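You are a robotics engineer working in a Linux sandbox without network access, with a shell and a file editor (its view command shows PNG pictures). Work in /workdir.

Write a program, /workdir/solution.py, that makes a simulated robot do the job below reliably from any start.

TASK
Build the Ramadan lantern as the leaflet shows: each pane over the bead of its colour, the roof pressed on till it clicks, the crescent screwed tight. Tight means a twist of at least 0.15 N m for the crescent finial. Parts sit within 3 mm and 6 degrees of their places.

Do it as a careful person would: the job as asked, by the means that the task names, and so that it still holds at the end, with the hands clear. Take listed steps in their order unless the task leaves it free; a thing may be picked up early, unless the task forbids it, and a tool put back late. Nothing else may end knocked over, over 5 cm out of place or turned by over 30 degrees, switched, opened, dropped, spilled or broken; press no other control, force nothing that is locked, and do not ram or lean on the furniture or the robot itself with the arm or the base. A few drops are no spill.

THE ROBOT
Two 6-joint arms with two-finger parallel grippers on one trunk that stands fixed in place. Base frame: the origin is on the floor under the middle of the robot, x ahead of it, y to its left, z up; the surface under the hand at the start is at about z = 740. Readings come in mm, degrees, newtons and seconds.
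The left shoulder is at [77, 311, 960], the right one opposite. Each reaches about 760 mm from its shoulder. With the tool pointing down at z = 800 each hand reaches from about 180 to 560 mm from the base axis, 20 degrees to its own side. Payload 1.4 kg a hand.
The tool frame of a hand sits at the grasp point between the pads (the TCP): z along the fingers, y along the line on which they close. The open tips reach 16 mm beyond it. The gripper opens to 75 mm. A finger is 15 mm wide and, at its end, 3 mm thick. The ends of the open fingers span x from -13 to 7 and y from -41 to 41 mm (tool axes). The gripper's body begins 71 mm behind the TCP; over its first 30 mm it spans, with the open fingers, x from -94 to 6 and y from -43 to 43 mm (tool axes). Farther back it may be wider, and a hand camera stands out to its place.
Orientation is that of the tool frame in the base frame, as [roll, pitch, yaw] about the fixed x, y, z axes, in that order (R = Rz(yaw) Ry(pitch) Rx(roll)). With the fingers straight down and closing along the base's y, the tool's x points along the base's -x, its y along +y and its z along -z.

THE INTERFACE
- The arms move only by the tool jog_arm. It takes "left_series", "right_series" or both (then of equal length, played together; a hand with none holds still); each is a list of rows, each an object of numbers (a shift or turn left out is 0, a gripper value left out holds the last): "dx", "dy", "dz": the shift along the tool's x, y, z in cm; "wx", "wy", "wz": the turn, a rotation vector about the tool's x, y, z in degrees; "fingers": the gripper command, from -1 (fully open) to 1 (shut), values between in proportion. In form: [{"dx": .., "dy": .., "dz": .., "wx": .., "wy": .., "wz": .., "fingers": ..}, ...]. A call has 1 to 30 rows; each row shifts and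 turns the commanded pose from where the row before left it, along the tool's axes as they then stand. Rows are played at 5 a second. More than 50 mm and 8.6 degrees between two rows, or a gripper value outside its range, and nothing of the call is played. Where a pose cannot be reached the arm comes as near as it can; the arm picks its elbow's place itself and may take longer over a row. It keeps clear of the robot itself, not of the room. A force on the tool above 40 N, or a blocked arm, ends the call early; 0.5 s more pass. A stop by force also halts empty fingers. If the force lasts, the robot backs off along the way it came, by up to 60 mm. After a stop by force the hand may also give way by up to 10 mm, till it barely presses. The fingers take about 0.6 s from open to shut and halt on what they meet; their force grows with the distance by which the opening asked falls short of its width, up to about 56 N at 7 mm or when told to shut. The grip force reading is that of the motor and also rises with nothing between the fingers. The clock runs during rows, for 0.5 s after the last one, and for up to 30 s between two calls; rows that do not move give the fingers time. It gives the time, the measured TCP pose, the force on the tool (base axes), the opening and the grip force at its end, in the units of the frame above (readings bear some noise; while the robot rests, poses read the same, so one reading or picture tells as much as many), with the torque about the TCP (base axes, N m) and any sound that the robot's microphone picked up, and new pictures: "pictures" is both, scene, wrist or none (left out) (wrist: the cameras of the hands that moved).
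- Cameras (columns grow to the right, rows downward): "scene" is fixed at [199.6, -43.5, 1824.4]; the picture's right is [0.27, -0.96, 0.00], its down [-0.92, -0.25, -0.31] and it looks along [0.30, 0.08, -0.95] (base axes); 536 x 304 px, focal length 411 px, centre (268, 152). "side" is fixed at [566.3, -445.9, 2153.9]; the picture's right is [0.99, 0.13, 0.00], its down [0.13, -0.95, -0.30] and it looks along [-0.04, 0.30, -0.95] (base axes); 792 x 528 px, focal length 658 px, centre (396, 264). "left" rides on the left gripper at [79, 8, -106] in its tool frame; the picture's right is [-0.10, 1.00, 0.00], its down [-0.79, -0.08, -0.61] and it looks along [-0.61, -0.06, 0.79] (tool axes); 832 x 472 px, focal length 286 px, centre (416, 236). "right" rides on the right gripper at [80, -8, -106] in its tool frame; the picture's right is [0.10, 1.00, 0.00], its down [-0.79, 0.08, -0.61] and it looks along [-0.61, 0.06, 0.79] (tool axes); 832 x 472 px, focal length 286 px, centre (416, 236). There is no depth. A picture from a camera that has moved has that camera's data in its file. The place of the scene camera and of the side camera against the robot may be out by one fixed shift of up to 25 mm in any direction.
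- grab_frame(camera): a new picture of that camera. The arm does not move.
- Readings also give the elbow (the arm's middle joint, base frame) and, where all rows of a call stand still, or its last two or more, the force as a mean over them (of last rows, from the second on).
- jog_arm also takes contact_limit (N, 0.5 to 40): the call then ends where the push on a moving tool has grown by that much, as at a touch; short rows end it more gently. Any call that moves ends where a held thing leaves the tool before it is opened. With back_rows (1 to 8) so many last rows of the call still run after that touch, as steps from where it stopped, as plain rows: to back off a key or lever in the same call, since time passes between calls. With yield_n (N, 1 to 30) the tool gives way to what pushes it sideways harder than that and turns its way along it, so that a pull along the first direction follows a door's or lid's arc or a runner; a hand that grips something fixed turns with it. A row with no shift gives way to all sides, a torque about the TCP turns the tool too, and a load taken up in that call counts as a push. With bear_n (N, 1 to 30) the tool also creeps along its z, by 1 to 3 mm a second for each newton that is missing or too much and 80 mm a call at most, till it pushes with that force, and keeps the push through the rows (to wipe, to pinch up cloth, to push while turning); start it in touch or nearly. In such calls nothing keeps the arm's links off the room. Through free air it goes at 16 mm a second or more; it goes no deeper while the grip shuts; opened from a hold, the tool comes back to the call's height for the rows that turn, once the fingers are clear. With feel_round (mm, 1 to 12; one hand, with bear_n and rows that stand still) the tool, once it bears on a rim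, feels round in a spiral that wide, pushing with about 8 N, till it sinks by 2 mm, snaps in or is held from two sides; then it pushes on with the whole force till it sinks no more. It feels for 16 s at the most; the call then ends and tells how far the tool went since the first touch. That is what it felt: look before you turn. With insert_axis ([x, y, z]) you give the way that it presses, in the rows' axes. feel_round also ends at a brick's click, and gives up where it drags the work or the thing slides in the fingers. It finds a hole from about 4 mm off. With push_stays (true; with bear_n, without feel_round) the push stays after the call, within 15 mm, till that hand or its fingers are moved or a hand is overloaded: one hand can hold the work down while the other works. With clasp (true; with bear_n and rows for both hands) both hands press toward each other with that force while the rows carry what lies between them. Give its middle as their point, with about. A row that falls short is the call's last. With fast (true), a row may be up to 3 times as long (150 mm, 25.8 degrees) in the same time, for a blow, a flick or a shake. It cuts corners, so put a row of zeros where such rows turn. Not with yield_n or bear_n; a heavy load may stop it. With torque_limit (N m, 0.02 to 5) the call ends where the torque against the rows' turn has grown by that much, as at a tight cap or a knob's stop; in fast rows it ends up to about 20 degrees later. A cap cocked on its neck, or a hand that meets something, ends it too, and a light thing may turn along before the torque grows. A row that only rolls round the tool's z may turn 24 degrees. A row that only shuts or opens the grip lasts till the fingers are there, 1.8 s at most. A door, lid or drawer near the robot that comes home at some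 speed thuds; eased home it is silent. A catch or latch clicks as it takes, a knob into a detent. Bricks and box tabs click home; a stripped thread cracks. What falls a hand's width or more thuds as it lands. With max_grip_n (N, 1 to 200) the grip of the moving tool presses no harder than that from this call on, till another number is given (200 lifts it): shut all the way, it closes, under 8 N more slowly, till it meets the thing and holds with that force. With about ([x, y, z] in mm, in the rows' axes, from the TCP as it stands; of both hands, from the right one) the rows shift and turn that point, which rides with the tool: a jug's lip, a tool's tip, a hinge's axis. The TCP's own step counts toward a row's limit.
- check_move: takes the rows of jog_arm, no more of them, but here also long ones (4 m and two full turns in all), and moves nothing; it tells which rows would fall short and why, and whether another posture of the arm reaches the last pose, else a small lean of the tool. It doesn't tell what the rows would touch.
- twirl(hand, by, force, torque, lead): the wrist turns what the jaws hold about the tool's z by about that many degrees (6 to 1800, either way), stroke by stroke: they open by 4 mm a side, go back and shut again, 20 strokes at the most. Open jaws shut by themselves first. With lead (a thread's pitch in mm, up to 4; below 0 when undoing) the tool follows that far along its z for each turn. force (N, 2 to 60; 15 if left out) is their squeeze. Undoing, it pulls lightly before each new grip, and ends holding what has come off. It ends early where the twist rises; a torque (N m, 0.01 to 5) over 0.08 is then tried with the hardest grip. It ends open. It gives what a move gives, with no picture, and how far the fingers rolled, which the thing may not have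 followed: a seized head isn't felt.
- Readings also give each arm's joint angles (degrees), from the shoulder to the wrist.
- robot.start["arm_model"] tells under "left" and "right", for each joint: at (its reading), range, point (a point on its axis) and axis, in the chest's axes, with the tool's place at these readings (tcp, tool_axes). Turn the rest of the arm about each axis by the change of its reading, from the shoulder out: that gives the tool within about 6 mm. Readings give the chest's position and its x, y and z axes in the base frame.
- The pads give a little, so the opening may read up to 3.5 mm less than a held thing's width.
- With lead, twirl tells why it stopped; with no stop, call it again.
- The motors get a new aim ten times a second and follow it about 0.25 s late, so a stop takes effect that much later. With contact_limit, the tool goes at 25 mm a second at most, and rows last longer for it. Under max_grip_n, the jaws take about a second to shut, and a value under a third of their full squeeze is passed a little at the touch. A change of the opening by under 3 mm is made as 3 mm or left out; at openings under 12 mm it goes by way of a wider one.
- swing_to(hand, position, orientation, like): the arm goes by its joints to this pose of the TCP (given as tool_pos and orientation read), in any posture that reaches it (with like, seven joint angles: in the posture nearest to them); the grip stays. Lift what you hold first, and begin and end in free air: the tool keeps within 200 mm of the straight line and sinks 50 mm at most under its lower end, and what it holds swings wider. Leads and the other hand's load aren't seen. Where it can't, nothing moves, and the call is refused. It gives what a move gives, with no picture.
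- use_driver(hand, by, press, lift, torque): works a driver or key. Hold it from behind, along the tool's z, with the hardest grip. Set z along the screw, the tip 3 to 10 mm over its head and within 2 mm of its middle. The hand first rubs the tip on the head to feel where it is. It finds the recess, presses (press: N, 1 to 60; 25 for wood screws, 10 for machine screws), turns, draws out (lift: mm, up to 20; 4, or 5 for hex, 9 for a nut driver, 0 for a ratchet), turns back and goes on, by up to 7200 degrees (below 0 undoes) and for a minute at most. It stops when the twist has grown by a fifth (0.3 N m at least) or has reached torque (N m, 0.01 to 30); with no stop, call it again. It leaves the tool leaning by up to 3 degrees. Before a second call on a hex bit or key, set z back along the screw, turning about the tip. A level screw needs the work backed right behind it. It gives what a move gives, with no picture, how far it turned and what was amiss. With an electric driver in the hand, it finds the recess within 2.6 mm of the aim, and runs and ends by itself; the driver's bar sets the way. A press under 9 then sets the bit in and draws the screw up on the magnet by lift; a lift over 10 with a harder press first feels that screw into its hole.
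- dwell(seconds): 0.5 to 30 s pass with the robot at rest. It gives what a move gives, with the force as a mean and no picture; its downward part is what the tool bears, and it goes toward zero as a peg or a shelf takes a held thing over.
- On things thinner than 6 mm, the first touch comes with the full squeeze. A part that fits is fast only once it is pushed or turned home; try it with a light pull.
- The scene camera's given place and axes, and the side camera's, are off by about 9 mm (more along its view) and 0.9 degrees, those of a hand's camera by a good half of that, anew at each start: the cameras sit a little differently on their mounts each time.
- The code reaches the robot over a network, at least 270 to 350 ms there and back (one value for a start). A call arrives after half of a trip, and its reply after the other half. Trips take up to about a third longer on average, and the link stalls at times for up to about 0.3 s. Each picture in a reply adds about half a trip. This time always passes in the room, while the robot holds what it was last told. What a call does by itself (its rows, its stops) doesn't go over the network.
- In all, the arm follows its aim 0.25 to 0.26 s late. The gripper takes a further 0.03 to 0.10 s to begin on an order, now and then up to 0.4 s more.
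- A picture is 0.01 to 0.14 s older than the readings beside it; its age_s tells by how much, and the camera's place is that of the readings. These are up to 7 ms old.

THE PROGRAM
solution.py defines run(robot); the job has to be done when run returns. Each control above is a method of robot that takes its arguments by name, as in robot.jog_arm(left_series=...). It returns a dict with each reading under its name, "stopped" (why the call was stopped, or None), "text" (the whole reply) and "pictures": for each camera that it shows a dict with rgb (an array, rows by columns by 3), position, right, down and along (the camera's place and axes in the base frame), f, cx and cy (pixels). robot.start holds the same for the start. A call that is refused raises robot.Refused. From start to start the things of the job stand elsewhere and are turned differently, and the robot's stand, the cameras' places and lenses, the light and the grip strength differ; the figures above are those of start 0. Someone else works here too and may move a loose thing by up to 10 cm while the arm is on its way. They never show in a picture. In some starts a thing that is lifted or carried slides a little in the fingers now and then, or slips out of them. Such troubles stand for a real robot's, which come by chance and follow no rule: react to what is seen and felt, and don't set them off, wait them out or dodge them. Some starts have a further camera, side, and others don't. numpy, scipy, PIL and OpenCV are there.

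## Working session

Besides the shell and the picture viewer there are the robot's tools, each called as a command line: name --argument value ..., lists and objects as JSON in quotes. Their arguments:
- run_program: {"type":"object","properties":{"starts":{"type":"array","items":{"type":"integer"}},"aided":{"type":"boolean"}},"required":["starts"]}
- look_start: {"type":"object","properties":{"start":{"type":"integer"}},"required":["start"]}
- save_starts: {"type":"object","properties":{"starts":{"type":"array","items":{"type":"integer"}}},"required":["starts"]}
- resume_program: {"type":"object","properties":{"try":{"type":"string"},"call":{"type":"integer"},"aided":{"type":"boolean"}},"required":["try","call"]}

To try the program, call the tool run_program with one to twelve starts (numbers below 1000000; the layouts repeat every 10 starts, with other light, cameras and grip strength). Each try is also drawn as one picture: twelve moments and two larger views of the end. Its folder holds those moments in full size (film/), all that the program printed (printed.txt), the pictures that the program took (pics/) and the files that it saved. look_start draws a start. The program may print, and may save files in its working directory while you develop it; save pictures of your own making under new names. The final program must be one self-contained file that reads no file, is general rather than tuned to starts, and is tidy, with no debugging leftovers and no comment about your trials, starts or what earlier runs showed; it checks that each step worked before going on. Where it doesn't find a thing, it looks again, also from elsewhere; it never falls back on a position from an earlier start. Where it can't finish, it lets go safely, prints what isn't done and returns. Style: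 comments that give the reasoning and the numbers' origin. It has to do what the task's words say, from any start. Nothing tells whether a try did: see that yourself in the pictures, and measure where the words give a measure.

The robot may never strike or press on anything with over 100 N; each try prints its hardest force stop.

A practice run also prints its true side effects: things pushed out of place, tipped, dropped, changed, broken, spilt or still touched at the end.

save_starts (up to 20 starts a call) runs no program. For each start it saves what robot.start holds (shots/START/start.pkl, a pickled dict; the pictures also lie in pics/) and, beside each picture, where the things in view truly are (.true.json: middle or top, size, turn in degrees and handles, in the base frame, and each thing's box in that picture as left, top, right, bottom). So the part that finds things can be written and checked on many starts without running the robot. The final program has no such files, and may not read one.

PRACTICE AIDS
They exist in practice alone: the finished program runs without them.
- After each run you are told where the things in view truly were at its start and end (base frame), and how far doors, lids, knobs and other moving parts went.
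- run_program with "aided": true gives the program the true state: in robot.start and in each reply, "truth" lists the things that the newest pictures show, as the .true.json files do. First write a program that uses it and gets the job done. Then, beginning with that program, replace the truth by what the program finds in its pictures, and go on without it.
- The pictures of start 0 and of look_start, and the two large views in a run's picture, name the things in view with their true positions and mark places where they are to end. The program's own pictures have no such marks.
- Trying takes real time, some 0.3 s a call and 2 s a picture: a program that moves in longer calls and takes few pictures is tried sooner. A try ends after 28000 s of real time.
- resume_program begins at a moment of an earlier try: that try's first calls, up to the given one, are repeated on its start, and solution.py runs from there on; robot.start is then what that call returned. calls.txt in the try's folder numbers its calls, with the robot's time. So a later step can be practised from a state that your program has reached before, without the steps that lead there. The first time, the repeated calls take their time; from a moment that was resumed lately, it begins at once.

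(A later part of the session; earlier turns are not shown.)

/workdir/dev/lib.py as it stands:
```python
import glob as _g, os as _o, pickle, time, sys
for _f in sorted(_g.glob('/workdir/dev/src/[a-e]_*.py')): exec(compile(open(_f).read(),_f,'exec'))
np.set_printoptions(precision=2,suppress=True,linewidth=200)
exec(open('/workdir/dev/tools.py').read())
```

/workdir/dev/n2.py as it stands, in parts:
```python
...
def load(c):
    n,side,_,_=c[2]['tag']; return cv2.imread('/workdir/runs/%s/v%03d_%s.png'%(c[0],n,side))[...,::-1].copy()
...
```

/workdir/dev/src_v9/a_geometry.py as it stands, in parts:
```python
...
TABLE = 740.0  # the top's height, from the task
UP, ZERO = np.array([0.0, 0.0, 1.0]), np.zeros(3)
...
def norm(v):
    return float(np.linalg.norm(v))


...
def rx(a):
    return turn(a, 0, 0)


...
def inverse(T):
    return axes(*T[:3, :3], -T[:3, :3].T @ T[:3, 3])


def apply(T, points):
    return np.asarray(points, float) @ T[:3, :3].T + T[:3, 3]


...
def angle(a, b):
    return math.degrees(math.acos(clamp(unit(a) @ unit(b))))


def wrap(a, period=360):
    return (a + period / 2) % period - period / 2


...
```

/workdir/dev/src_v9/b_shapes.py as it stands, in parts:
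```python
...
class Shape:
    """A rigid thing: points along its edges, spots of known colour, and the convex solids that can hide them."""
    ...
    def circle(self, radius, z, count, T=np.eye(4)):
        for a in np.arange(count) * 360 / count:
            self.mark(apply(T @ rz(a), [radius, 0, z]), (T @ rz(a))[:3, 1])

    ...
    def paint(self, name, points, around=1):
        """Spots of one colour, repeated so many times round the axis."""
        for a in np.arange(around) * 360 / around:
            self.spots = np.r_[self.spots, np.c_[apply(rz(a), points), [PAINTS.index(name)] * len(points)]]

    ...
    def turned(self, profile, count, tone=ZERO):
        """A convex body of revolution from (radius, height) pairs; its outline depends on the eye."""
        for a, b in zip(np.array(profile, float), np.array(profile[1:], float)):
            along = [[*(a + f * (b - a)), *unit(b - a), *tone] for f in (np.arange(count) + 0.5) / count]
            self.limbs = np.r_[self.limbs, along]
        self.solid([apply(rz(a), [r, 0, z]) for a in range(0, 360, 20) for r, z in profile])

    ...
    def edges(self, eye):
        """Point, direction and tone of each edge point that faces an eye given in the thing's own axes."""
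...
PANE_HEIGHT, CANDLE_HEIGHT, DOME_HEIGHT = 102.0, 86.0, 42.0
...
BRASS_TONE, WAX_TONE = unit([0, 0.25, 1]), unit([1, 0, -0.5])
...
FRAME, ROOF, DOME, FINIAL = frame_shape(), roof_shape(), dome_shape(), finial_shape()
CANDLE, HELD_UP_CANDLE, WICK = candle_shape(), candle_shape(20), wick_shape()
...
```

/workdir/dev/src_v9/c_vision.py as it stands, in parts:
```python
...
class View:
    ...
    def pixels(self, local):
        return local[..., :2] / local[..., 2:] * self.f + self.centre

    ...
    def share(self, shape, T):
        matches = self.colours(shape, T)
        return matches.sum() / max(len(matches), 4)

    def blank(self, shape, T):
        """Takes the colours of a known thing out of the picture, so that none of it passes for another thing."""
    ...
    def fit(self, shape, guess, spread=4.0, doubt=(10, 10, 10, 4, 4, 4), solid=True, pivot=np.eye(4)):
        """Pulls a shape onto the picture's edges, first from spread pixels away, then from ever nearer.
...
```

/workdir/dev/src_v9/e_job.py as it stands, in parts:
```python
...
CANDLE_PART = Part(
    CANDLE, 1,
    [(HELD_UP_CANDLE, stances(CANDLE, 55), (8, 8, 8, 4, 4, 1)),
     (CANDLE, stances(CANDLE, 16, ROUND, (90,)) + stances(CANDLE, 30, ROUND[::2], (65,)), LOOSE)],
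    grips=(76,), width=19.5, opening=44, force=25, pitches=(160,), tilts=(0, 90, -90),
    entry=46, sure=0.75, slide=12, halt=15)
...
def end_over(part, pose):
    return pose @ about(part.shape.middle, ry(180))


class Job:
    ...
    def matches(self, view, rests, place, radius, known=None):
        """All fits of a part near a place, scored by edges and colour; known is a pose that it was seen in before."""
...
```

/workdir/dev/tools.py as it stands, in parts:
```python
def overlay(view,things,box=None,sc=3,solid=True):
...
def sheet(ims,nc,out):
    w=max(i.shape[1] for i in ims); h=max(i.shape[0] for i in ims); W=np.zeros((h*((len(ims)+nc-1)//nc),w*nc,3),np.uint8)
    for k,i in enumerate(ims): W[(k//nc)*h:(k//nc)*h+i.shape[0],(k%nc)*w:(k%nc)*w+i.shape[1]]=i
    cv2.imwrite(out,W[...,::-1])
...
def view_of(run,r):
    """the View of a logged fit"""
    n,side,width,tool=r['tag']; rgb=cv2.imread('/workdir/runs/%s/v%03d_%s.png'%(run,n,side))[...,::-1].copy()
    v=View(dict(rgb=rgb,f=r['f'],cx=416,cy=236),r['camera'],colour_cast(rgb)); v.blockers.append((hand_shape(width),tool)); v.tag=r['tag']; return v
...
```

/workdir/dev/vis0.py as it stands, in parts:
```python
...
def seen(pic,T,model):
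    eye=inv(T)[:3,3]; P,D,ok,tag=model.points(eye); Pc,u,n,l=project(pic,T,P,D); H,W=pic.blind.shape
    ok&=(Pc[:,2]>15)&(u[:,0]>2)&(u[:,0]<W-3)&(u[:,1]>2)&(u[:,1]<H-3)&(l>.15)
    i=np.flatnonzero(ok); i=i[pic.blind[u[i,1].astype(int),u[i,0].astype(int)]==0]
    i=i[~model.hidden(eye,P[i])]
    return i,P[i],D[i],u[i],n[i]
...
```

```bash
cd /workdir/dev; cat > q6.py <<'E'
from lib import *
D=pickle.load(open('sc.pkl','rb'))
def cshape(hidden,k):
    s=Shape('candle',CANDLE_HEIGHT)
    s.turned([(10,hidden),(10,CANDLE_HEIGHT-2)],24,WAX_TONE if k==0 else ZERO)
    s.circle(10,CANDLE_HEIGHT-2,16); s.circle(7.6,CANDLE_HEIGHT,24)
    s.paint('wax',[(10,0,z) for z in np.linspace(hidden+8,78,5)],6)
    if not hidden: s.circle(10,0,24)
    return s
k=int(sys.argv[1]); A=[]
rests=[(cshape(20,k),*CANDLE_PART.rests[0][1:]),(cshape(0,k),*CANDLE_PART.rests[1][1:])]
job=Job.__new__(Job)
for run,c,state,x,r in D[::1]:
    if state=='holder' and run<'038' : continue
    v=view_of(run,r); L=r['pose'] if r['score']>.6 else r['guess']; v.blank(FRAME,L); job.frame=L
    ray=(v.camera@rx(17))[:3,2]; p=v.camera[:3,3]+ray*(TABLE+30-v.camera[2,3])/ray[2]
    F=[]
    for i in (0,1):
        for f in job.matches(v,rests[i:i+1],p[:2],240):
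            w=max((v.fit(WICK,T,1.5,(.5,.5,.5,.2,.2,.2)) for T in (f.pose,end_over(CANDLE_PART,f.pose))[:1+i]),key=lambda w:w.score)
            u=v.pixels(apply(inverse(v.camera)@f.pose,CANDLE.middle))
            F.append((f.score,i,f.count,v.share(rests[i][0],f.pose),w.score,w.count,*apply(f.pose,CANDLE.middle),angle(f.pose[:3,2],UP),*u,f.pose))
    A.append((run,c,state,x,F))
pickle.dump(A,open('sc%d.pkl'%k,'wb'))
E
time (seq 0 1 | xargs -P2 -I{} python q6.py {}); cat > q7.py <<'E'
import pickle,numpy as np
A=[pickle.load(open('sc%d.pkl'%k,'rb')) for k in (0,1)]
for e in zip(*A):
    run,c,state,x=e[0][:4]; s='%-13s %3d %s'%(run[:3]+run[9:],c,state[0])
    for a in e:
        F=sorted(a[4],key=lambda f:-f[0]); top=F[:1]+[f for f in F if np.hypot(f[10]-F[0][10],f[11]-F[0][11])>25][:1]
        s+=' || '+' | '.join('%.2f k%d w%.2f (%3.0f %3.0f %3.0f t%3.0f)'%(f[0],f[1],f[4],*f[6:10]) for f in top).ljust(73)
    print(s)
E
python q7.py
```

```text
0364005        41 f || 0.90 k1 w1.00 (344 131 748 t 87) | 0.30 k0 w0.42 (357 136 800 t  7)       || 0.90 k1 w1.00 (344 131 748 t 86) | 0.50 k0 w0.55 (630 161 787 t  1)      
0364005        42 f || 0.90 k1 w0.97 (342 130 751 t 88) | 0.35 k1 w0.24 (437 124 771 t 71)       || 0.89 k1 w0.95 (341 131 752 t 89) | 0.61 k0 w0.05 (293 149 792 t 12)      
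0364005        43 f || 0.81 k1 w0.94 (335 132 756 t 87) | 0.37 k1 w0.05 (348 133 771 t 63)       || 0.82 k1 w0.94 (333 135 761 t 90) | 0.68 k1 w0.10 (551  75 771 t 67)      
0364005        44 f || 0.70 k1 w0.05 (363 125 749 t100) | 0.42 k1 w0.00 (402 126 771 t 72)       || 0.75 k1 w0.93 (339 131 755 t 85) | 0.50 k1 w0.57 (446  87 754 t 89)      
0364005        45 f || 0.72 k1 w0.85 (334 132 757 t 93) | 0.40 k1 w0.04 (400 125 771 t 66)       || 0.82 k1 w0.80 (334 132 757 t 93) | 0.54 k1 w0.29 (391 104 768 t 63)      
0364005        46 f || 0.90 k1 w0.81 (337 131 752 t 89) | 0.57 k1 w0.03 (346 138 768 t 66)       || 0.90 k1 w0.81 (337 131 752 t 89) | 0.56 k1 w0.36 (418 104 761 t 92)      
0364005        59 f || 0.91 k1 w0.98 (343 122 748 t 88) | 0.35 k0 w0.09 (151  71 795 t  4)       || 0.92 k1 w0.98 (343 123 749 t 88) | 0.75 k1 w0.39 (626  38 773 t 61)      
0364005        60 f || 0.93 k1 w0.99 (343 123 748 t 87) | 0.35 k0 w0.08 (151 -72 793 t  5)       || 0.92 k1 w0.99 (342 123 750 t 88) | 0.48 k0 w0.00 (606  62 794 t  1)      
0364005        61 f || 0.60 k1 w0.08 (335 121 750 t 95) | 0.32 k1 w0.00 (420 126 761 t 82)       || 0.62 k1 w0.89 (335 130 761 t 75) | 0.52 k1 w0.02 (319 124 756 t 91)      
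0364005        62 f || 0.87 k1 w0.98 (336 122 752 t 89) | 0.57 k1 w0.16 (361 124 752 t 97)       || 0.90 k1 w0.98 (336 122 753 t 89) | 0.60 k1 w0.26 (361 124 752 t 98)      
0364005        78 f || 0.91 k1 w0.73 (344 276 750 t 92) | 0.27 k0 w0.83 (520 118 798 t  2)       || 0.91 k1 w0.74 (344 276 750 t 92) | 0.50 k1 w0.37 (518 499 756 t 92)      
0364005        79 f || 0.91 k1 w1.00 (347 273 748 t 85) | 0.40 k1 w0.11 (347 299 763 t 71)       || 0.91 k1 w0.99 (344 273 752 t 93) | 0.48 k0 w0.63 (545  67 792 t  2)      
0364005        82 f || 0.91 k1 w0.67 (345 273 754 t 92) | 0.56 k1 w0.36 ( 76 221 764 t 83)       || 0.96 k1 w0.68 (345 273 753 t 92) | 0.56 k1 w0.35 ( 77 222 764 t 82)      
0364006        48 f || 0.97 k1 w0.70 (420 149 753 t 89) | 0.54 k1 w0.01 (651 168 757 t 94)       || 0.96 k1 w0.70 (420 149 753 t 89) | 0.75 k1 w0.84 (650 173 775 t 60)      
0364006        49 f || 0.94 k1 w0.82 (418 147 756 t 93) | 0.84 k0 w0.44 (553 342 805 t  1)       || 0.95 k1 w0.80 (418 147 756 t 93) | 0.71 k0 w0.29 (552 341 804 t  1)      
0364006        50 f || 0.93 k1 w1.00 (422 146 750 t 91) | 0.45 k1 w0.04 (425 114 756 t 90)       || 0.93 k1 w1.00 (422 146 750 t 90) | 0.45 k1 w0.04 (425 115 760 t 85)      
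0364006        51 f || 0.92 k1 w0.91 (421 146 752 t 92) | 0.37 k1 w0.02 (425 112 754 t 91)       || 0.92 k1 w0.90 (421 147 753 t 92) | 0.33 k1 w0.03 (422 122 779 t 55)      
0364006        79 f || 0.94 k1 w1.00 (277 270 754 t 92) | 0.47 k0 w0.88 (541 346 792 t  5)       || 0.92 k1 w1.00 (277 270 754 t 93) | 0.38 k1 w0.02 (173 223 764 t 81)      
0364006        80 f || 0.95 k1 w1.00 (279 270 751 t 86) | 0.46 k1 w0.07 (277 295 755 t 92)       || 0.92 k1 w1.00 (279 270 751 t 87) | 0.44 k1 w0.06 (278 296 752 t 94)      
0364008        39 f || 0.85 k0 w0.97 (414 183 800 t  1) | 0.57 k1 w0.37 (682  22 766 t 68)       || 0.86 k1 w0.47 (676  31 776 t 64) | 0.85 k0 w0.96 (413 183 800 t  1)      
0364008        40 f || 0.84 k0 w0.99 (418 182 796 t  1) | 0.56 k1 w0.90 (685 297 773 t 62)       || 0.84 k0 w0.99 (418 182 796 t  1) | 0.78 k1 w0.84 (687 315 772 t 60)      
0364008        41 f || 0.84 k0 w0.80 (417 180 796 t  1) | 0.55 k1 w0.12 (655  31 759 t 86)       || 0.84 k0 w0.79 (416 180 796 t  1) | 0.64 k0 w0.51 (682  91 783 t  3)      
0364008        42 f || 0.91 k0 w0.86 (417 180 794 t  0) | 0.50 k1 w0.29 (653  30 781 t 54)       || 0.91 k0 w0.86 (417 180 794 t  0) | 0.54 k1 w0.02 (493 140 756 t 90)      
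0364008        43 f || 0.90 k0 w0.90 (417 181 794 t  0) | 0.48 k0 w0.29 (471 158 791 t  1)       || 0.67 k0 w0.43 (444 169 795 t  1) | 0.50 k0 w0.48 (403 167 795 t  1)      
038160         33 h || 0.81 k0 w0.95 (444 320 799 t  1) | 0.35 k0 w0.85 (683 445 796 t  4)       || 0.86 k1 w0.01 (672 476 767 t 58) | 0.81 k0 w0.95 (444 320 800 t  1)      
038160         34 h || 0.80 k0 w0.91 (444 318 798 t  1) | 0.55 k0 w0.22 (689 444 802 t  3)       || 0.80 k0 w0.90 (444 318 799 t  0) | 0.54 k0 w0.86 (680 164 797 t  1)      
038162         27 h || 0.84 k0 w0.78 (439 325 802 t  1) | 0.55 k1 w0.01 (682 287 743 t 97)       || 0.84 k0 w0.78 (439 325 802 t  1) | 0.65 k1 w0.01 (590 210 775 t 55)      
038167         25 h || 0.71 k0 w1.00 (403 209 796 t  0) | 0.65 k0 w0.28 (564 165 796 t  2)       || 0.79 k0 w1.00 (404 208 795 t  0) | 0.74 k0 w0.27 (562 166 797 t  2)      
0382003        30 h || 0.77 k0 w0.62 (395 276 801 t  0) | 0.62 k1 w0.62 (676 148 775 t 64)       || 0.81 k1 w0.81 (652 158 769 t 57) | 0.79 k0 w0.61 (395 276 801 t  1)      
0382003        31 h || 0.84 k0 w0.83 (394 273 801 t  1) | 0.74 k1 w0.18 (675 136 770 t 65)       || 0.84 k0 w0.83 (393 273 801 t  1) | 0.81 k1 w0.05 (583 135 770 t 61)      
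0382003        32 h || 0.86 k0 w0.75 (392 273 801 t  1) | 0.78 k1 w0.01 (619 126 770 t 64)       || 0.87 k0 w0.74 (392 273 801 t  1) | 0.84 k1 w0.04 (647 262 773 t 64)      
0382006        28 h || 0.85 k0 w0.74 (395 308 802 t  1) | 0.66 k1 w0.16 (695 156 769 t 75)       || 0.85 k0 w0.72 (394 308 802 t  0) | 0.70 k1 w0.13 (687 161 766 t 65)      
0382006        29 h || 0.87 k0 w0.65 (394 308 802 t  1) | 0.62 k1 w0.64 (674 241 780 t 44)       || 0.87 k0 w0.65 (393 308 802 t  1) | 0.76 k1 w0.64 (608 468 771 t 64)      
0383010        31 h || 0.81 k0 w0.61 (442 317 802 t  1) | 0.48 k0 w0.62 (688 448 794 t  4)       || 0.81 k0 w0.61 (442 317 803 t  1) | 0.55 k0 w0.93 (683 166 796 t  1)      
0383012        26 h || 0.83 k0 w0.99 (442 325 797 t  0) | 0.56 k1 w0.34 (667 207 756 t 82)       || 0.83 k0 w0.99 (441 325 797 t  0) | 0.76 k1 w0.10 (673 474 768 t 59)      
0383015        24 h || 0.76 k0 w0.84 (443 192 803 t  2) | 0.72 k0 w0.06 (590 144 798 t  3)       || 0.81 k0 w0.85 (443 192 803 t  2) | 0.71 k0 w0.06 (589 145 799 t  3)      
0383015        25 h || 0.83 k0 w0.74 (446 187 805 t  2) | 0.41 k0 w0.80 (693 314 797 t  6)       || 0.84 k0 w0.74 (446 187 805 t  2) | 0.62 k0 w0.30 (667 290 792 t  3)      
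0383015        26 h || 0.98 k1 w0.17 (635  50 770 t 63) | 0.94 k0 w0.63 (446 187 801 t  1)       || 0.94 k0 w0.63 (446 187 801 t  1) | 0.50 k0 w0.20 (636 302 799 t  5)      
0402006        34 h || 0.79 k0 w0.67 (396 311 805 t  0) | 0.55 k1 w0.17 (662 175 754 t 97)       || 0.79 k0 w0.68 (396 311 805 t  0) | 0.65 k1 w0.02 (663 171 749 t 86)      
0402006        35 h || 0.85 k0 w0.83 (396 307 802 t  0) | 0.63 k1 w0.96 (689 158 770 t 66)       || 0.85 k0 w0.83 (396 308 802 t  0) | 0.79 k1 w0.00 (648 146 771 t 63)      
0402006        36 h || 0.88 k0 w0.75 (396 308 801 t  1) | 0.65 k1 w1.03 (681 332 754 t 97)       || 0.88 k0 w0.74 (396 308 801 t  1) | 0.56 k0 w0.08 (585 254 801 t  1)      
040300         36 h || 0.79 k0 w0.93 (444 320 799 t  1) | 0.40 k0 w0.40 (692 448 800 t  3)       || 0.79 k0 w0.93 (444 320 799 t  1) | 0.70 k1 w0.02 (608 206 774 t 55)      
040300         37 h || 0.81 k0 w0.95 (445 317 798 t  1) | 0.33 k0 w0.83 (679 412 793 t  4)       || 0.81 k0 w0.95 (444 317 799 t  1) | 0.77 k1 w0.11 (627 187 769 t 58)      
0403015        25 h || 0.76 k0 w0.65 (445 191 802 t  2) | 0.68 k0 w0.05 (591 144 797 t  2)       || 0.82 k0 w0.65 (445 191 802 t  2) | 0.76 k1 w0.01 (689 154 770 t 62)      
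0403015        26 h || 0.85 k0 w0.63 (446 186 804 t  1) | 0.48 k0 w0.14 (658 305 800 t  5)       || 0.86 k0 w0.66 (447 186 804 t  2) | 0.62 k1 w0.30 (605  28 770 t 65)      
0403015        27 h || 0.94 k0 w0.93 (448 185 801 t  1) | 0.74 k1 w0.02 (688   4 770 t 60)       || 0.94 k0 w0.93 (448 186 801 t  1) | 0.83 k1 w0.00 (667  12 766 t 65)      
040302         27 h || 0.82 k0 w1.00 (443 325 798 t  2) | 0.51 k0 w0.52 (695 446 800 t  2)       || 0.82 k0 w1.00 (442 325 799 t  2) | 0.77 k1 w0.03 (677 473 769 t 60)      
040302         28 h || 0.84 k0 w0.99 (443 324 796 t  1) | 0.58 k1 w0.45 (691 194 755 t 99)       || 0.84 k0 w0.99 (442 324 797 t  1) | 0.46 k1 w0.31 (496 352 763 t 85)      
040303         30 h || 0.78 k0 w0.84 (395 276 800 t  0) | 0.64 k1 w0.98 (679 151 768 t 61)       || 0.78 k0 w0.83 (395 276 800 t  0) | 0.68 k1 w0.36 (687 176 750 t 84)      
040303         31 h || 0.82 k0 w0.97 (394 274 799 t  0) | 0.65 k1 w1.00 (668 394 779 t 64)       || 0.83 k1 w0.65 (581 135 767 t 57) | 0.82 k0 w0.97 (394 274 799 t  0)      
040303         33 h || 0.83 k0 w0.70 (393 274 799 t  0) | 0.55 k1 w0.09 (633 250 771 t 68)       || 0.83 k0 w0.71 (392 274 799 t  0) | 0.78 k1 w0.13 (632 251 772 t 68)      
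040304         26 h || 0.82 k0 w0.56 (404 335 805 t  1) | 0.69 k1 w0.52 (667 200 769 t 60)       || 0.83 k0 w0.56 (404 335 806 t  1) | 0.68 k1 w0.36 (667 200 769 t 60)      
040304         27 h || 0.86 k0 w0.74 (404 336 805 t  1) | 0.70 k1 w0.13 (661 199 769 t 64)       || 0.86 k0 w0.75 (404 336 805 t  2) | 0.78 k1 w0.17 (576 209 774 t 60)      
040305         25 h || 0.77 k0 w0.97 (449 191 797 t  1) | 0.71 k0 w0.27 (594 148 797 t  1)       || 0.82 k0 w0.96 (449 191 797 t  1) | 0.73 k1 w0.42 (676 505 756 t 92)      
040305         26 h || 0.80 k0 w0.98 (450 186 798 t  1) | 0.48 k1 w0.04 (693  -9 778 t 61)       || 0.80 k0 w0.97 (450 186 798 t  1) | 0.40 k0 w0.50 (531  82 793 t  1)      
040305         28 h || 0.84 k0 w0.73 (449 185 797 t  1) | 0.59 k1 w0.22 (642 226 786 t 45)       || 0.84 k0 w0.72 (449 185 798 t  1) | 0.53 k0 w0.09 (685 101 798 t  3)      
040306         45 h || 0.80 k0 w0.66 (395 310 801 t  1) | 0.55 k1 w0.47 (668 178 755 t 87)       || 0.80 k0 w0.66 (395 310 801 t  1) | 0.69 k0 w0.76 (685 401 797 t  1)      
040306         46 h || 0.80 k0 w0.90 (396 308 801 t  2) | 0.67 k1 w0.11 (695 165 767 t 72)       || 0.80 k0 w0.88 (395 308 801 t  2) | 0.74 k1 w0.91 (697 163 760 t 75)      
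040306         47 h || 0.84 k0 w0.91 (394 307 799 t  1) | 0.54 k1 w0.13 (625 125 771 t 65)       || 0.85 k0 w0.90 (394 307 799 t  1) | 0.79 k1 w0.36 (623 124 766 t 62)      
040306        290 f || 0.62 k0 w0.33 (568 348 785 t  2) | 0.53 k1 w0.06 (350 288 743 t103)       || 0.77 k0 w0.96 (269 274 791 t  1) | 0.54 k0 w0.38 (567 348 786 t  1)      
040306        291 f || 0.58 k0 w0.16 (673 410 798 t  2) | 0.57 k1 w0.60 (670 177 753 t 90)       || 0.67 k1 w0.44 (663 178 751 t 97) | 0.65 k0 w0.09 (676 420 798 t  0)      
040306        295 f || 0.49 k1 w0.62 (670 110 773 t 56) | 0.39 k0 w0.63 (667 400 800 t  1)       || 0.52 k0 w0.63 (671 -60 793 t  3) | 0.46 k1 w0.69 (670 110 773 t 55)      
040306        296 f || 0.64 k0 w1.00 (272 273 790 t  0) | 0.51 k0 w0.31 (547 345 797 t  2)       || 0.92 k1 w0.01 (603 181 773 t 57) | 0.79 k0 w1.00 (272 273 790 t  0)      
040306        299 f || 0.56 k0 w0.96 (274 275 789 t  1) | 0.54 k0 w0.75 (563 181 790 t  2)       || 0.78 k0 w0.97 (275 274 788 t  0) | 0.66 k1 w0.56 (531 598 753 t 94)      
040306        302 f || 0.60 k1 w0.52 (669  98 772 t 59) | 0.51 k1 w0.53 (664 132 773 t 63)       || 0.59 k1 w0.61 (668  99 773 t 60) | 0.57 k1 w0.76 (686 129 767 t 63)      
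040306        310 f || 0.59 k1 w0.45 (666 173 752 t 84) | 0.56 k0 w0.36 (682 423 793 t  0)       || 0.67 k1 w0.78 (662 175 753 t100) | 0.63 k0 w0.15 (682 420 794 t  2)      
040307         27 h || 0.82 k0 w0.98 (407 203 797 t  1) | 0.50 k0 w0.49 (686 288 795 t  3)       || 0.82 k0 w0.98 (407 203 797 t  1) | 0.65 k0 w0.66 (689 290 791 t  3)      
040307         29 h || 0.83 k0 w0.66 (407 203 796 t  1) | 0.70 k1 w0.40 (664  39 768 t 87)       || 0.84 k0 w0.66 (407 203 796 t  1) | 0.72 k1 w0.40 (664  42 769 t 88)      
040308         25 h || 0.70 k0 w0.98 (415 187 797 t  0) | 0.56 k0 w0.17 (584 140 805 t  4)       || 0.85 k1 w0.14 (645 128 766 t 56) | 0.78 k0 w0.99 (416 186 796 t  0)      
040308         26 h || 0.85 k0 w0.98 (417 180 797 t  1) | 0.41 k0 w0.49 (690 299 795 t  2)       || 0.85 k0 w0.98 (417 180 797 t  1) | 0.73 k1 w0.82 (689 254 772 t 61)      
040308         28 h || 0.84 k0 w0.82 (416 180 797 t  1) | 0.45 k0 w0.00 (557 230 796 t  0)       || 0.85 k0 w0.82 (416 180 797 t  1) | 0.48 k0 w0.00 (557 230 796 t  0)      
040309         27 h || 0.81 k0 w0.87 (406 291 799 t  1) | 0.67 k1 w0.92 (678 411 775 t 60)       || 0.81 k0 w0.87 (405 291 800 t  1) | 0.63 k1 w0.10 (578 162 769 t 58)      
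040309         28 h || 0.85 k0 w0.92 (405 290 799 t  1) | 0.38 k0 w0.13 (431 282 788 t  4)       || 0.85 k0 w0.92 (404 290 799 t  1) | 0.57 k1 w0.66 (482 250 756 t 92)      
real	2m2.757s
user	3m48.606s
sys	0m1.603s
```

```bash
cd /workdir/dev; cat > q8.py <<'E'
from lib import *
D={(d[0],d[1]):d[4] for d in pickle.load(open('sc.pkl','rb'))}; A=pickle.load(open('sc1.pkl','rb'))
def contrast(v,shape,T,d=3):
    _,u,n,_=v.edges(shape,T)
    a,b=(cv2.remap(v.tones,(u+s*d*n)[None].astype(np.float32),None,cv2.INTER_LINEAR,borderMode=cv2.BORDER_REPLICATE)[0] for s in (1,-1))
    return np.linalg.norm(a-b,axis=1)
T=[];F=[]
for run,c,state,x,C in A:
    v=view_of(run,D[run,c]); good=x[0]>.68 or c in (290,296,299)
    if c in (290,296,299) and '306' in run: true=np.array([272,274,790])
    elif good: 
        k=[f for f in C if norm(f[-1][:3,3]-x[2:5])<15 or norm(apply(f[-1],86*UP)-x[2:5])<15]; true=np.array(max(k,key=lambda f:f[0])[6:9]) if k else None
        if true is None: continue
    else: true=np.zeros(3)
    near=[f for f in C if norm(np.array(f[6:9])-true)<15]
    for f in C:
        if f[0]<.55: continue
        d=contrast(v,(HELD_UP_CANDLE,CANDLE)[f[1]],f[-1]); row=(f[0],f[1],f[4] if f[5] else -1,np.median(d),(d>.15).mean(),*f[6:10],run,c)
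        if near and f is max(near,key=lambda f:f[0]): T.append(row)
        elif norm(np.array(f[6:9])-true)>60: F.append(row)
pickle.dump((T,F),open('q8.pkl','wb'))
t,f=(np.array([r[:9] for r in X]) for X in (T,F)); print(len(t),len(f))
for i,n in ((0,'score'),(2,'wick'),(3,'median'),(4,'share')): print(n,np.percentile(t[:,i],[0,5,25,50,100]),np.percentile(f[:,i],[0,25,50,75,95,100]))
for name,g in dict(none=lambda a:a[:,0],wick=lambda a:a[:,0]*np.minimum(1,(abs(a[:,2])+.25)/.8),step=lambda a:a[:,0]*np.minimum(1,a[:,4]/.7),both=lambda a:a[:,0]*np.minimum(1,(abs(a[:,2])+.25)/.8)*np.minimum(1,a[:,4]/.7)).items():
    print(name,np.sort(g(t))[:8],np.sort(g(f))[::-1][:14])
E
python q8.py
```

```text
68 219
score [0.58 0.77 0.81 0.84 0.96] [0.55 0.58 0.62 0.68 0.79 0.92]
wick [0.08 0.61 0.73 0.88 1.  ] [-1.    0.1   0.36  0.63  0.85  1.  ]
median [0.39 0.45 0.55 0.68 1.04] [0.15 0.4  0.5  0.67 1.09 1.39]
share [0.76 0.88 0.89 0.9  1.  ] [0.51 0.76 0.83 0.9  0.96 1.  ]
none [0.58 0.74 0.75 0.77 0.78 0.78 0.78 0.79] [0.92 0.86 0.86 0.85 0.84 0.83 0.83 0.81 0.81 0.8  0.79 0.79 0.79 0.79]
wick [0.24 0.48 0.75 0.77 0.78 0.78 0.78 0.79] [0.83 0.83 0.81 0.79 0.78 0.78 0.77 0.76 0.76 0.75 0.74 0.74 0.73 0.72]
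step [0.58 0.74 0.75 0.77 0.78 0.78 0.78 0.79] [0.92 0.86 0.86 0.85 0.84 0.83 0.83 0.81 0.81 0.8  0.79 0.79 0.79 0.79]
both [0.24 0.48 0.75 0.77 0.78 0.78 0.78 0.79] [0.83 0.83 0.81 0.79 0.78 0.78 0.77 0.76 0.76 0.75 0.74 0.74 0.73 0.72]
```

```bash
cd /workdir/dev; cat > q9.py <<'E'
from lib import *
D={(d[0],d[1]):d[4] for d in pickle.load(open('sc.pkl','rb'))}; A={(a[0],a[1]):a[4] for a in pickle.load(open('sc1.pkl','rb'))}; T,F=pickle.load(open('q8.pkl','rb'))
g=lambda a:a[0]*min(1,(abs(a[2])+.25)/.8); ims=[]; seen=set()
for r in sorted(F,key=g)[::-1]:
    if r[9:] in seen or len(ims)>=14: continue
    seen.add(r[9:]); f=[f for f in A[r[9:]] if f[0]==r[0]][0]; v=view_of(r[9],D[r[9:]]); u=np.array(f[10:12]).astype(int); u=np.clip(u,(45,45),(832-45,472-45))
    print(r[9:],np.round(r[:9],2),f[2]); ims.append(overlay(v,[((HELD_UP_CANDLE,CANDLE)[f[1]],f[-1])],box=(*u-45,*u+45),sc=2.4))
sheet(ims,7,'../pics/m.png')
E
python q9.py
```

```text
('040_start3015', 27) [  0.83   1.    -1.     0.49   0.99 666.71  12.   766.4   64.73] 66
('040_start303', 31) [  0.83   1.     0.65   0.76   0.98 580.7  134.77 766.92  56.91] 97
('038_start2003', 30) [  0.81   1.     0.81   0.87   0.91 651.57 157.65 768.76  57.37] 97
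('038_start167', 25) [  0.79   0.     1.     0.51   0.9  403.84 208.29 794.54   0.22] 88
('038_start2003', 31) [  0.78   1.    -1.     0.49   0.84 684.51 332.45 777.41  61.5 ] 71
('036_start4008', 40) [  0.78   1.     0.84   1.05   0.91 687.37 315.33 772.31  59.57] 101
('036_start4008', 39) [  0.86   1.     0.47   0.51   0.82 675.58  30.65 776.07  64.48] 83
('038_start2006', 29) [  0.76   1.     0.64   0.67   0.81 607.77 467.77 771.01  64.21] 97
('040_start308', 25) [  0.76   1.     0.71   0.46   0.93 651.95 481.87 753.68  93.13] 81
('036_start4006', 48) [  0.75   1.     0.84   0.56   0.9  649.93 173.28 775.02  59.57] 70
('040_start306', 46) [  0.74   1.     0.91   0.72   0.82 696.96 162.56 759.58  74.66] 72
('040_start306', 47) [  0.74   1.     0.8    0.5    0.88 623.87 141.55 771.04  65.32] 77
('040_start308', 26) [  0.73   1.     0.82   1.27   0.97 689.09 254.43 771.61  61.33] 99
('040_start305', 25) [  0.72   1.     0.71   0.62   0.94 690.27 116.26 774.53  59.98] 98
```

View /workdir/pics/m.png

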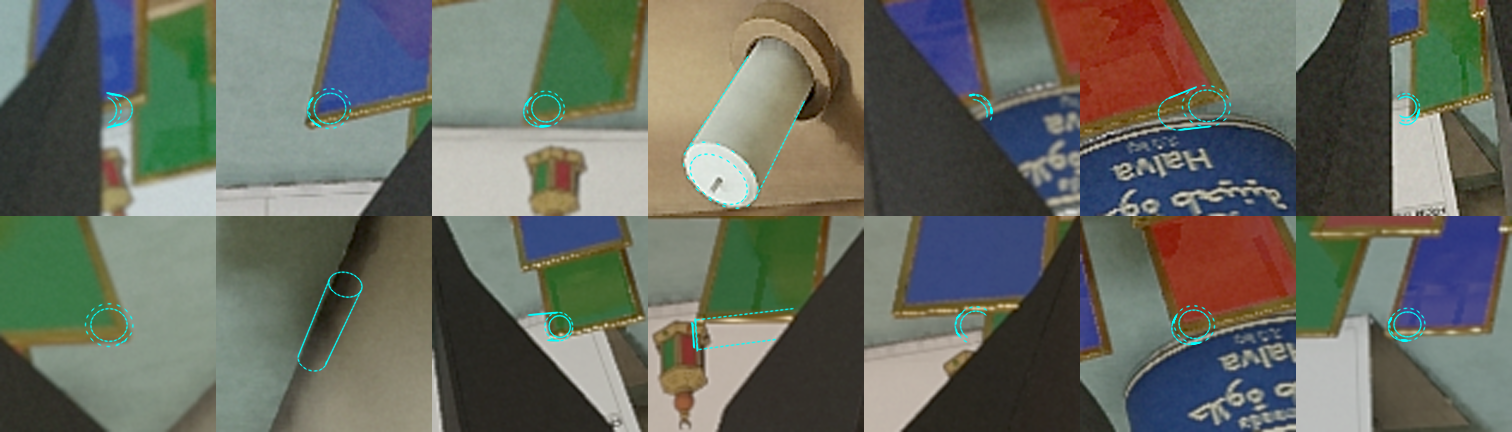

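```bash
cd /workdir/dev; cat > q10.py <<'E'
from lib import *
D={(d[0],d[1]):d[4] for d in pickle.load(open('sc.pkl','rb'))}; A={(a[0],a[1]):a[4] for a in pickle.load(open('sc1.pkl','rb'))}; T,F=pickle.load(open('q8.pkl','rb'))
F=[r for r in F if '167' not in r[9]]
def ang(r):
    f=[f for f in A[r[9:]] if f[0]==r[0]][0]; P=f[-1]; return abs(wrap(angle(P[:3,2],apply(P,CANDLE.middle)-D[r[9:]]['camera'][:3,3]),180))
t,f=(np.array([(*r[:9],ang(r)) for r in X]) for X in (T,F))
print('true angles',np.sort(t[:,9])[:12], t[np.argsort(t[:,9])[:12],1])
w=lambda a:np.minimum(1,(np.where(a[:,2]<0,.45,a[:,2])+.25)/.8)
for name,g in dict(end=lambda a:a[:,0]*np.minimum(1,a[:,9]/22),both=lambda a:a[:,0]*w(a)*np.minimum(1,a[:,9]/22)).items():
    print(name,np.sort(g(t))[:8],np.sort(g(f))[::-1][:14]); print(f[np.argsort(-g(f))[:8]]); print(t[np.argsort(g(t))[:4]])
E
python q10.py
```

```text
true angles [21.37 22.58 23.49 23.6  23.8  27.39 27.93 28.24 28.56 28.72 28.74 28.75] [0. 0. 0. 0. 0. 0. 0. 0. 0. 0. 0. 0.]
end [0.58 0.74 0.75 0.77 0.77 0.78 0.78 0.78] [0.78 0.77 0.76 0.76 0.74 0.74 0.73 0.73 0.73 0.73 0.72 0.71 0.71 0.7 ]
[[  0.78   1.     0.13   0.97   0.95 632.13 250.57 771.79  68.02  23.51]
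 [  0.79   1.     0.36   0.51   0.88 622.52 123.96 766.34  61.51  21.35]
 [  0.76   0.     0.18   0.66   0.94 646.59 264.22 790.52   1.88  65.31]
 [  0.76   1.     0.71   0.46   0.93 651.95 481.87 753.68  93.13  39.61]
 [  0.74   0.     0.19   0.69   0.91 628.01 264.63 794.8    0.49  67.1 ]
 [  0.74   1.     0.91   0.72   0.82 696.96 162.56 759.58  74.66  84.28]
 [  0.73   1.     0.42   0.31   0.9  675.65 504.83 755.56  92.41  39.46]
 [  0.73   0.     0.26   0.7    0.91 592.96 147.93 797.09   0.63  54.38]]
[[  0.58   1.     0.08   0.45   0.76 335.85 120.03 748.52  96.71  62.46]
 [  0.74   0.     0.27   0.79   0.81 562.16 166.09 796.64   1.86  53.53]
 [  0.75   1.     0.93   0.53   0.94 339.46 131.26 755.23  84.95  51.73]
 [  0.77   0.     0.96   0.45   0.93 269.43 274.14 790.96   0.73  37.19]]
both [0.24 0.48 0.75 0.77 0.77 0.78 0.78 0.78] [0.76 0.74 0.69 0.68 0.67 0.67 0.67 0.67 0.67 0.66 0.66 0.66 0.66 0.65]
[[  0.76   1.     0.71   0.46   0.93 651.95 481.87 753.68  93.13  39.61]
 [  0.74   1.     0.91   0.72   0.82 696.96 162.56 759.58  74.66  84.28]
 [  0.69   0.     0.76   0.27   0.83 684.53 401.24 797.29   1.34  57.04]
 [  0.68   1.     0.58   0.6    0.82 696.26 171.37 742.42 110.34  61.76]
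 [  0.67   1.     0.78   0.5    0.68 662.19 175.05 753.36  99.94  84.52]
 [  0.67   1.     0.58   0.48   0.69 660.56 178.83 752.9   94.47  84.21]
 [  0.67   1.     0.66   0.51   0.71 667.53 173.05 749.    98.36  88.6 ]
 [  0.67   1.     0.78   0.5    0.69 660.68 175.81 754.71 100.19  83.95]]
[[  0.58   1.     0.08   0.45   0.76 335.85 120.03 748.52  96.71  62.46]
 [  0.74   0.     0.27   0.79   0.81 562.16 166.09 796.64   1.86  53.53]
 [  0.75   1.     0.93   0.53   0.94 339.46 131.26 755.23  84.95  51.73]
 [  0.77   0.     0.96   0.45   0.93 269.43 274.14 790.96   0.73  37.19]]
```

```bash
cd /workdir/dev; ls; ls src; wc -l src/*; cat ed.py; cat build.sh; cat mc.sh
```

```text
Troof.pkl
Ts.pkl
Ts2.pkl
a1.py
a2.py
a3.py
a4.py
a5.py
base.py
build.sh
cal1.py
clean_v7.py
crop.py
e1.py
e2.py
e3.py
e4.py
ed.py
ed10.py
ed11.py
ed9.py
ex1.py
ex2.py
ex3.py
ex4.py
ex5.py
f1.py
f10.py
f11.py
f12.py
f13.py
f2.py
f3.py
f4.py
f5.py
f6.py
f7.py
f8.py
f9.py
fin.pkl
finger.pkl
g1.py
g2.py
g3.py
g4.py
g5.py
geo2.py
geo_dome.py
geo_fin.py
geo_finger.py
geo_finger2.py
geo_frame.py
geo_roof.py
h1.py
h10.py
h11.py
h2.py
h3.py
h4.py
h5.py
h6.py
h7.py
h8.py
h9.py
hc.pkl
hc0.pkl
hc1.pkl
hc2.pkl
hc3.pkl
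held.pkl
i1.py
i2.py
i3.py
i4.py
i5.py
i6.py
i7.py
i8.py
i9.py
j1.py
j2.py
jam.pkl
k1.py
k2.py
k3.py
kin.py
lg.sh
lib.py
m1.py
m2.py
m3.py
m4.py
m5.py
mc.sh
mock.py
mont.py
n1.py
n2.py
n3.py
n4.py
n5.py
n6.py
n7.py
ov.py
p1.py
p2.py
p3.py
q1.py
q10.py
q2.py
q3.py
q4.py
q5.py
q6.py
q7.py
q8.pkl
q8.py
q9.py
sc.pkl
sc0.pkl
sc1.pkl
src
src_v1
src_v2
src_v3
src_v4
src_v5
src_v6
src_v7
src_v7b
src_v8
src_v9
src_v9a
strip.py
sum.py
t1.py
tools.py
trc.py
unused.py
vis0.py
x_collect.py
x_d1.py
x_drop.py
x_five.py
x_four.py
x_full.py
x_ho.py
x_jam.py
x_one.py
x_res.py
x_six.py
x_st.py
x_step.py
x_survey.py
x_three.py
x_two.py
a_geometry.py
b_shapes.py
c_vision.py
d_arm.py
e_job.py
   108 src/a_geometry.py
   260 src/b_shapes.py
   245 src/c_vision.py
   327 src/d_arm.py
  1082 src/e_job.py
  2022 total
def sub(f,a,b,n=1):
    s=open('/workdir/dev/src/'+f).read(); assert s.count(a)>=1,(f,a); open('/workdir/dev/src/'+f,'w').write(s.replace(a,b,n))
def cut(f,a,b,new):
    s=open('/workdir/dev/src/'+f).read(); i=s.index(a); j=s.index(b,i); open('/workdir/dev/src/'+f,'w').write(s[:i]+new+s[j:])
A,B,C,D,J='a_geometry.py','b_shapes.py','c_vision.py','d_arm.py','e_job.py'
#!/bin/bash
# build.sh [script] : library + dev tools + script -> solution.py ; no argument: the clean program
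cd /workdir/dev
if [ -z "$1" ]; then cat src/[a-e]_*.py > ../solution.py
else (cat src/[a-e]_*.py; echo; echo "import pickle,time,os,sys; np.set_printoptions(precision=2,suppress=True,linewidth=200)"; cat tools.py "$@") > ../solution.py; fi
python -m py_compile ../solution.py && wc -l ../solution.py
#!/bin/bash
# mc.sh first last drops...
a=$1; b=$2; shift; shift
seq $a $b | xargs -P2 -I{} sh -c "python mock.py {} \"\$@\" > /tmp/m{}.txt 2>&1" _ "$@"
for s in $(seq $a $b); do echo "$s: $(grep -v '^seated\|slipped\|^fell\|room\|^time' /tmp/m$s.txt | sed 's/; trying again//; s/ \[.*//' | uniq -c | sed 's/^ *//' | tr '\n' '|' | cut -c1-330) $(grep -c room /tmp/m$s.txt)"; done
```

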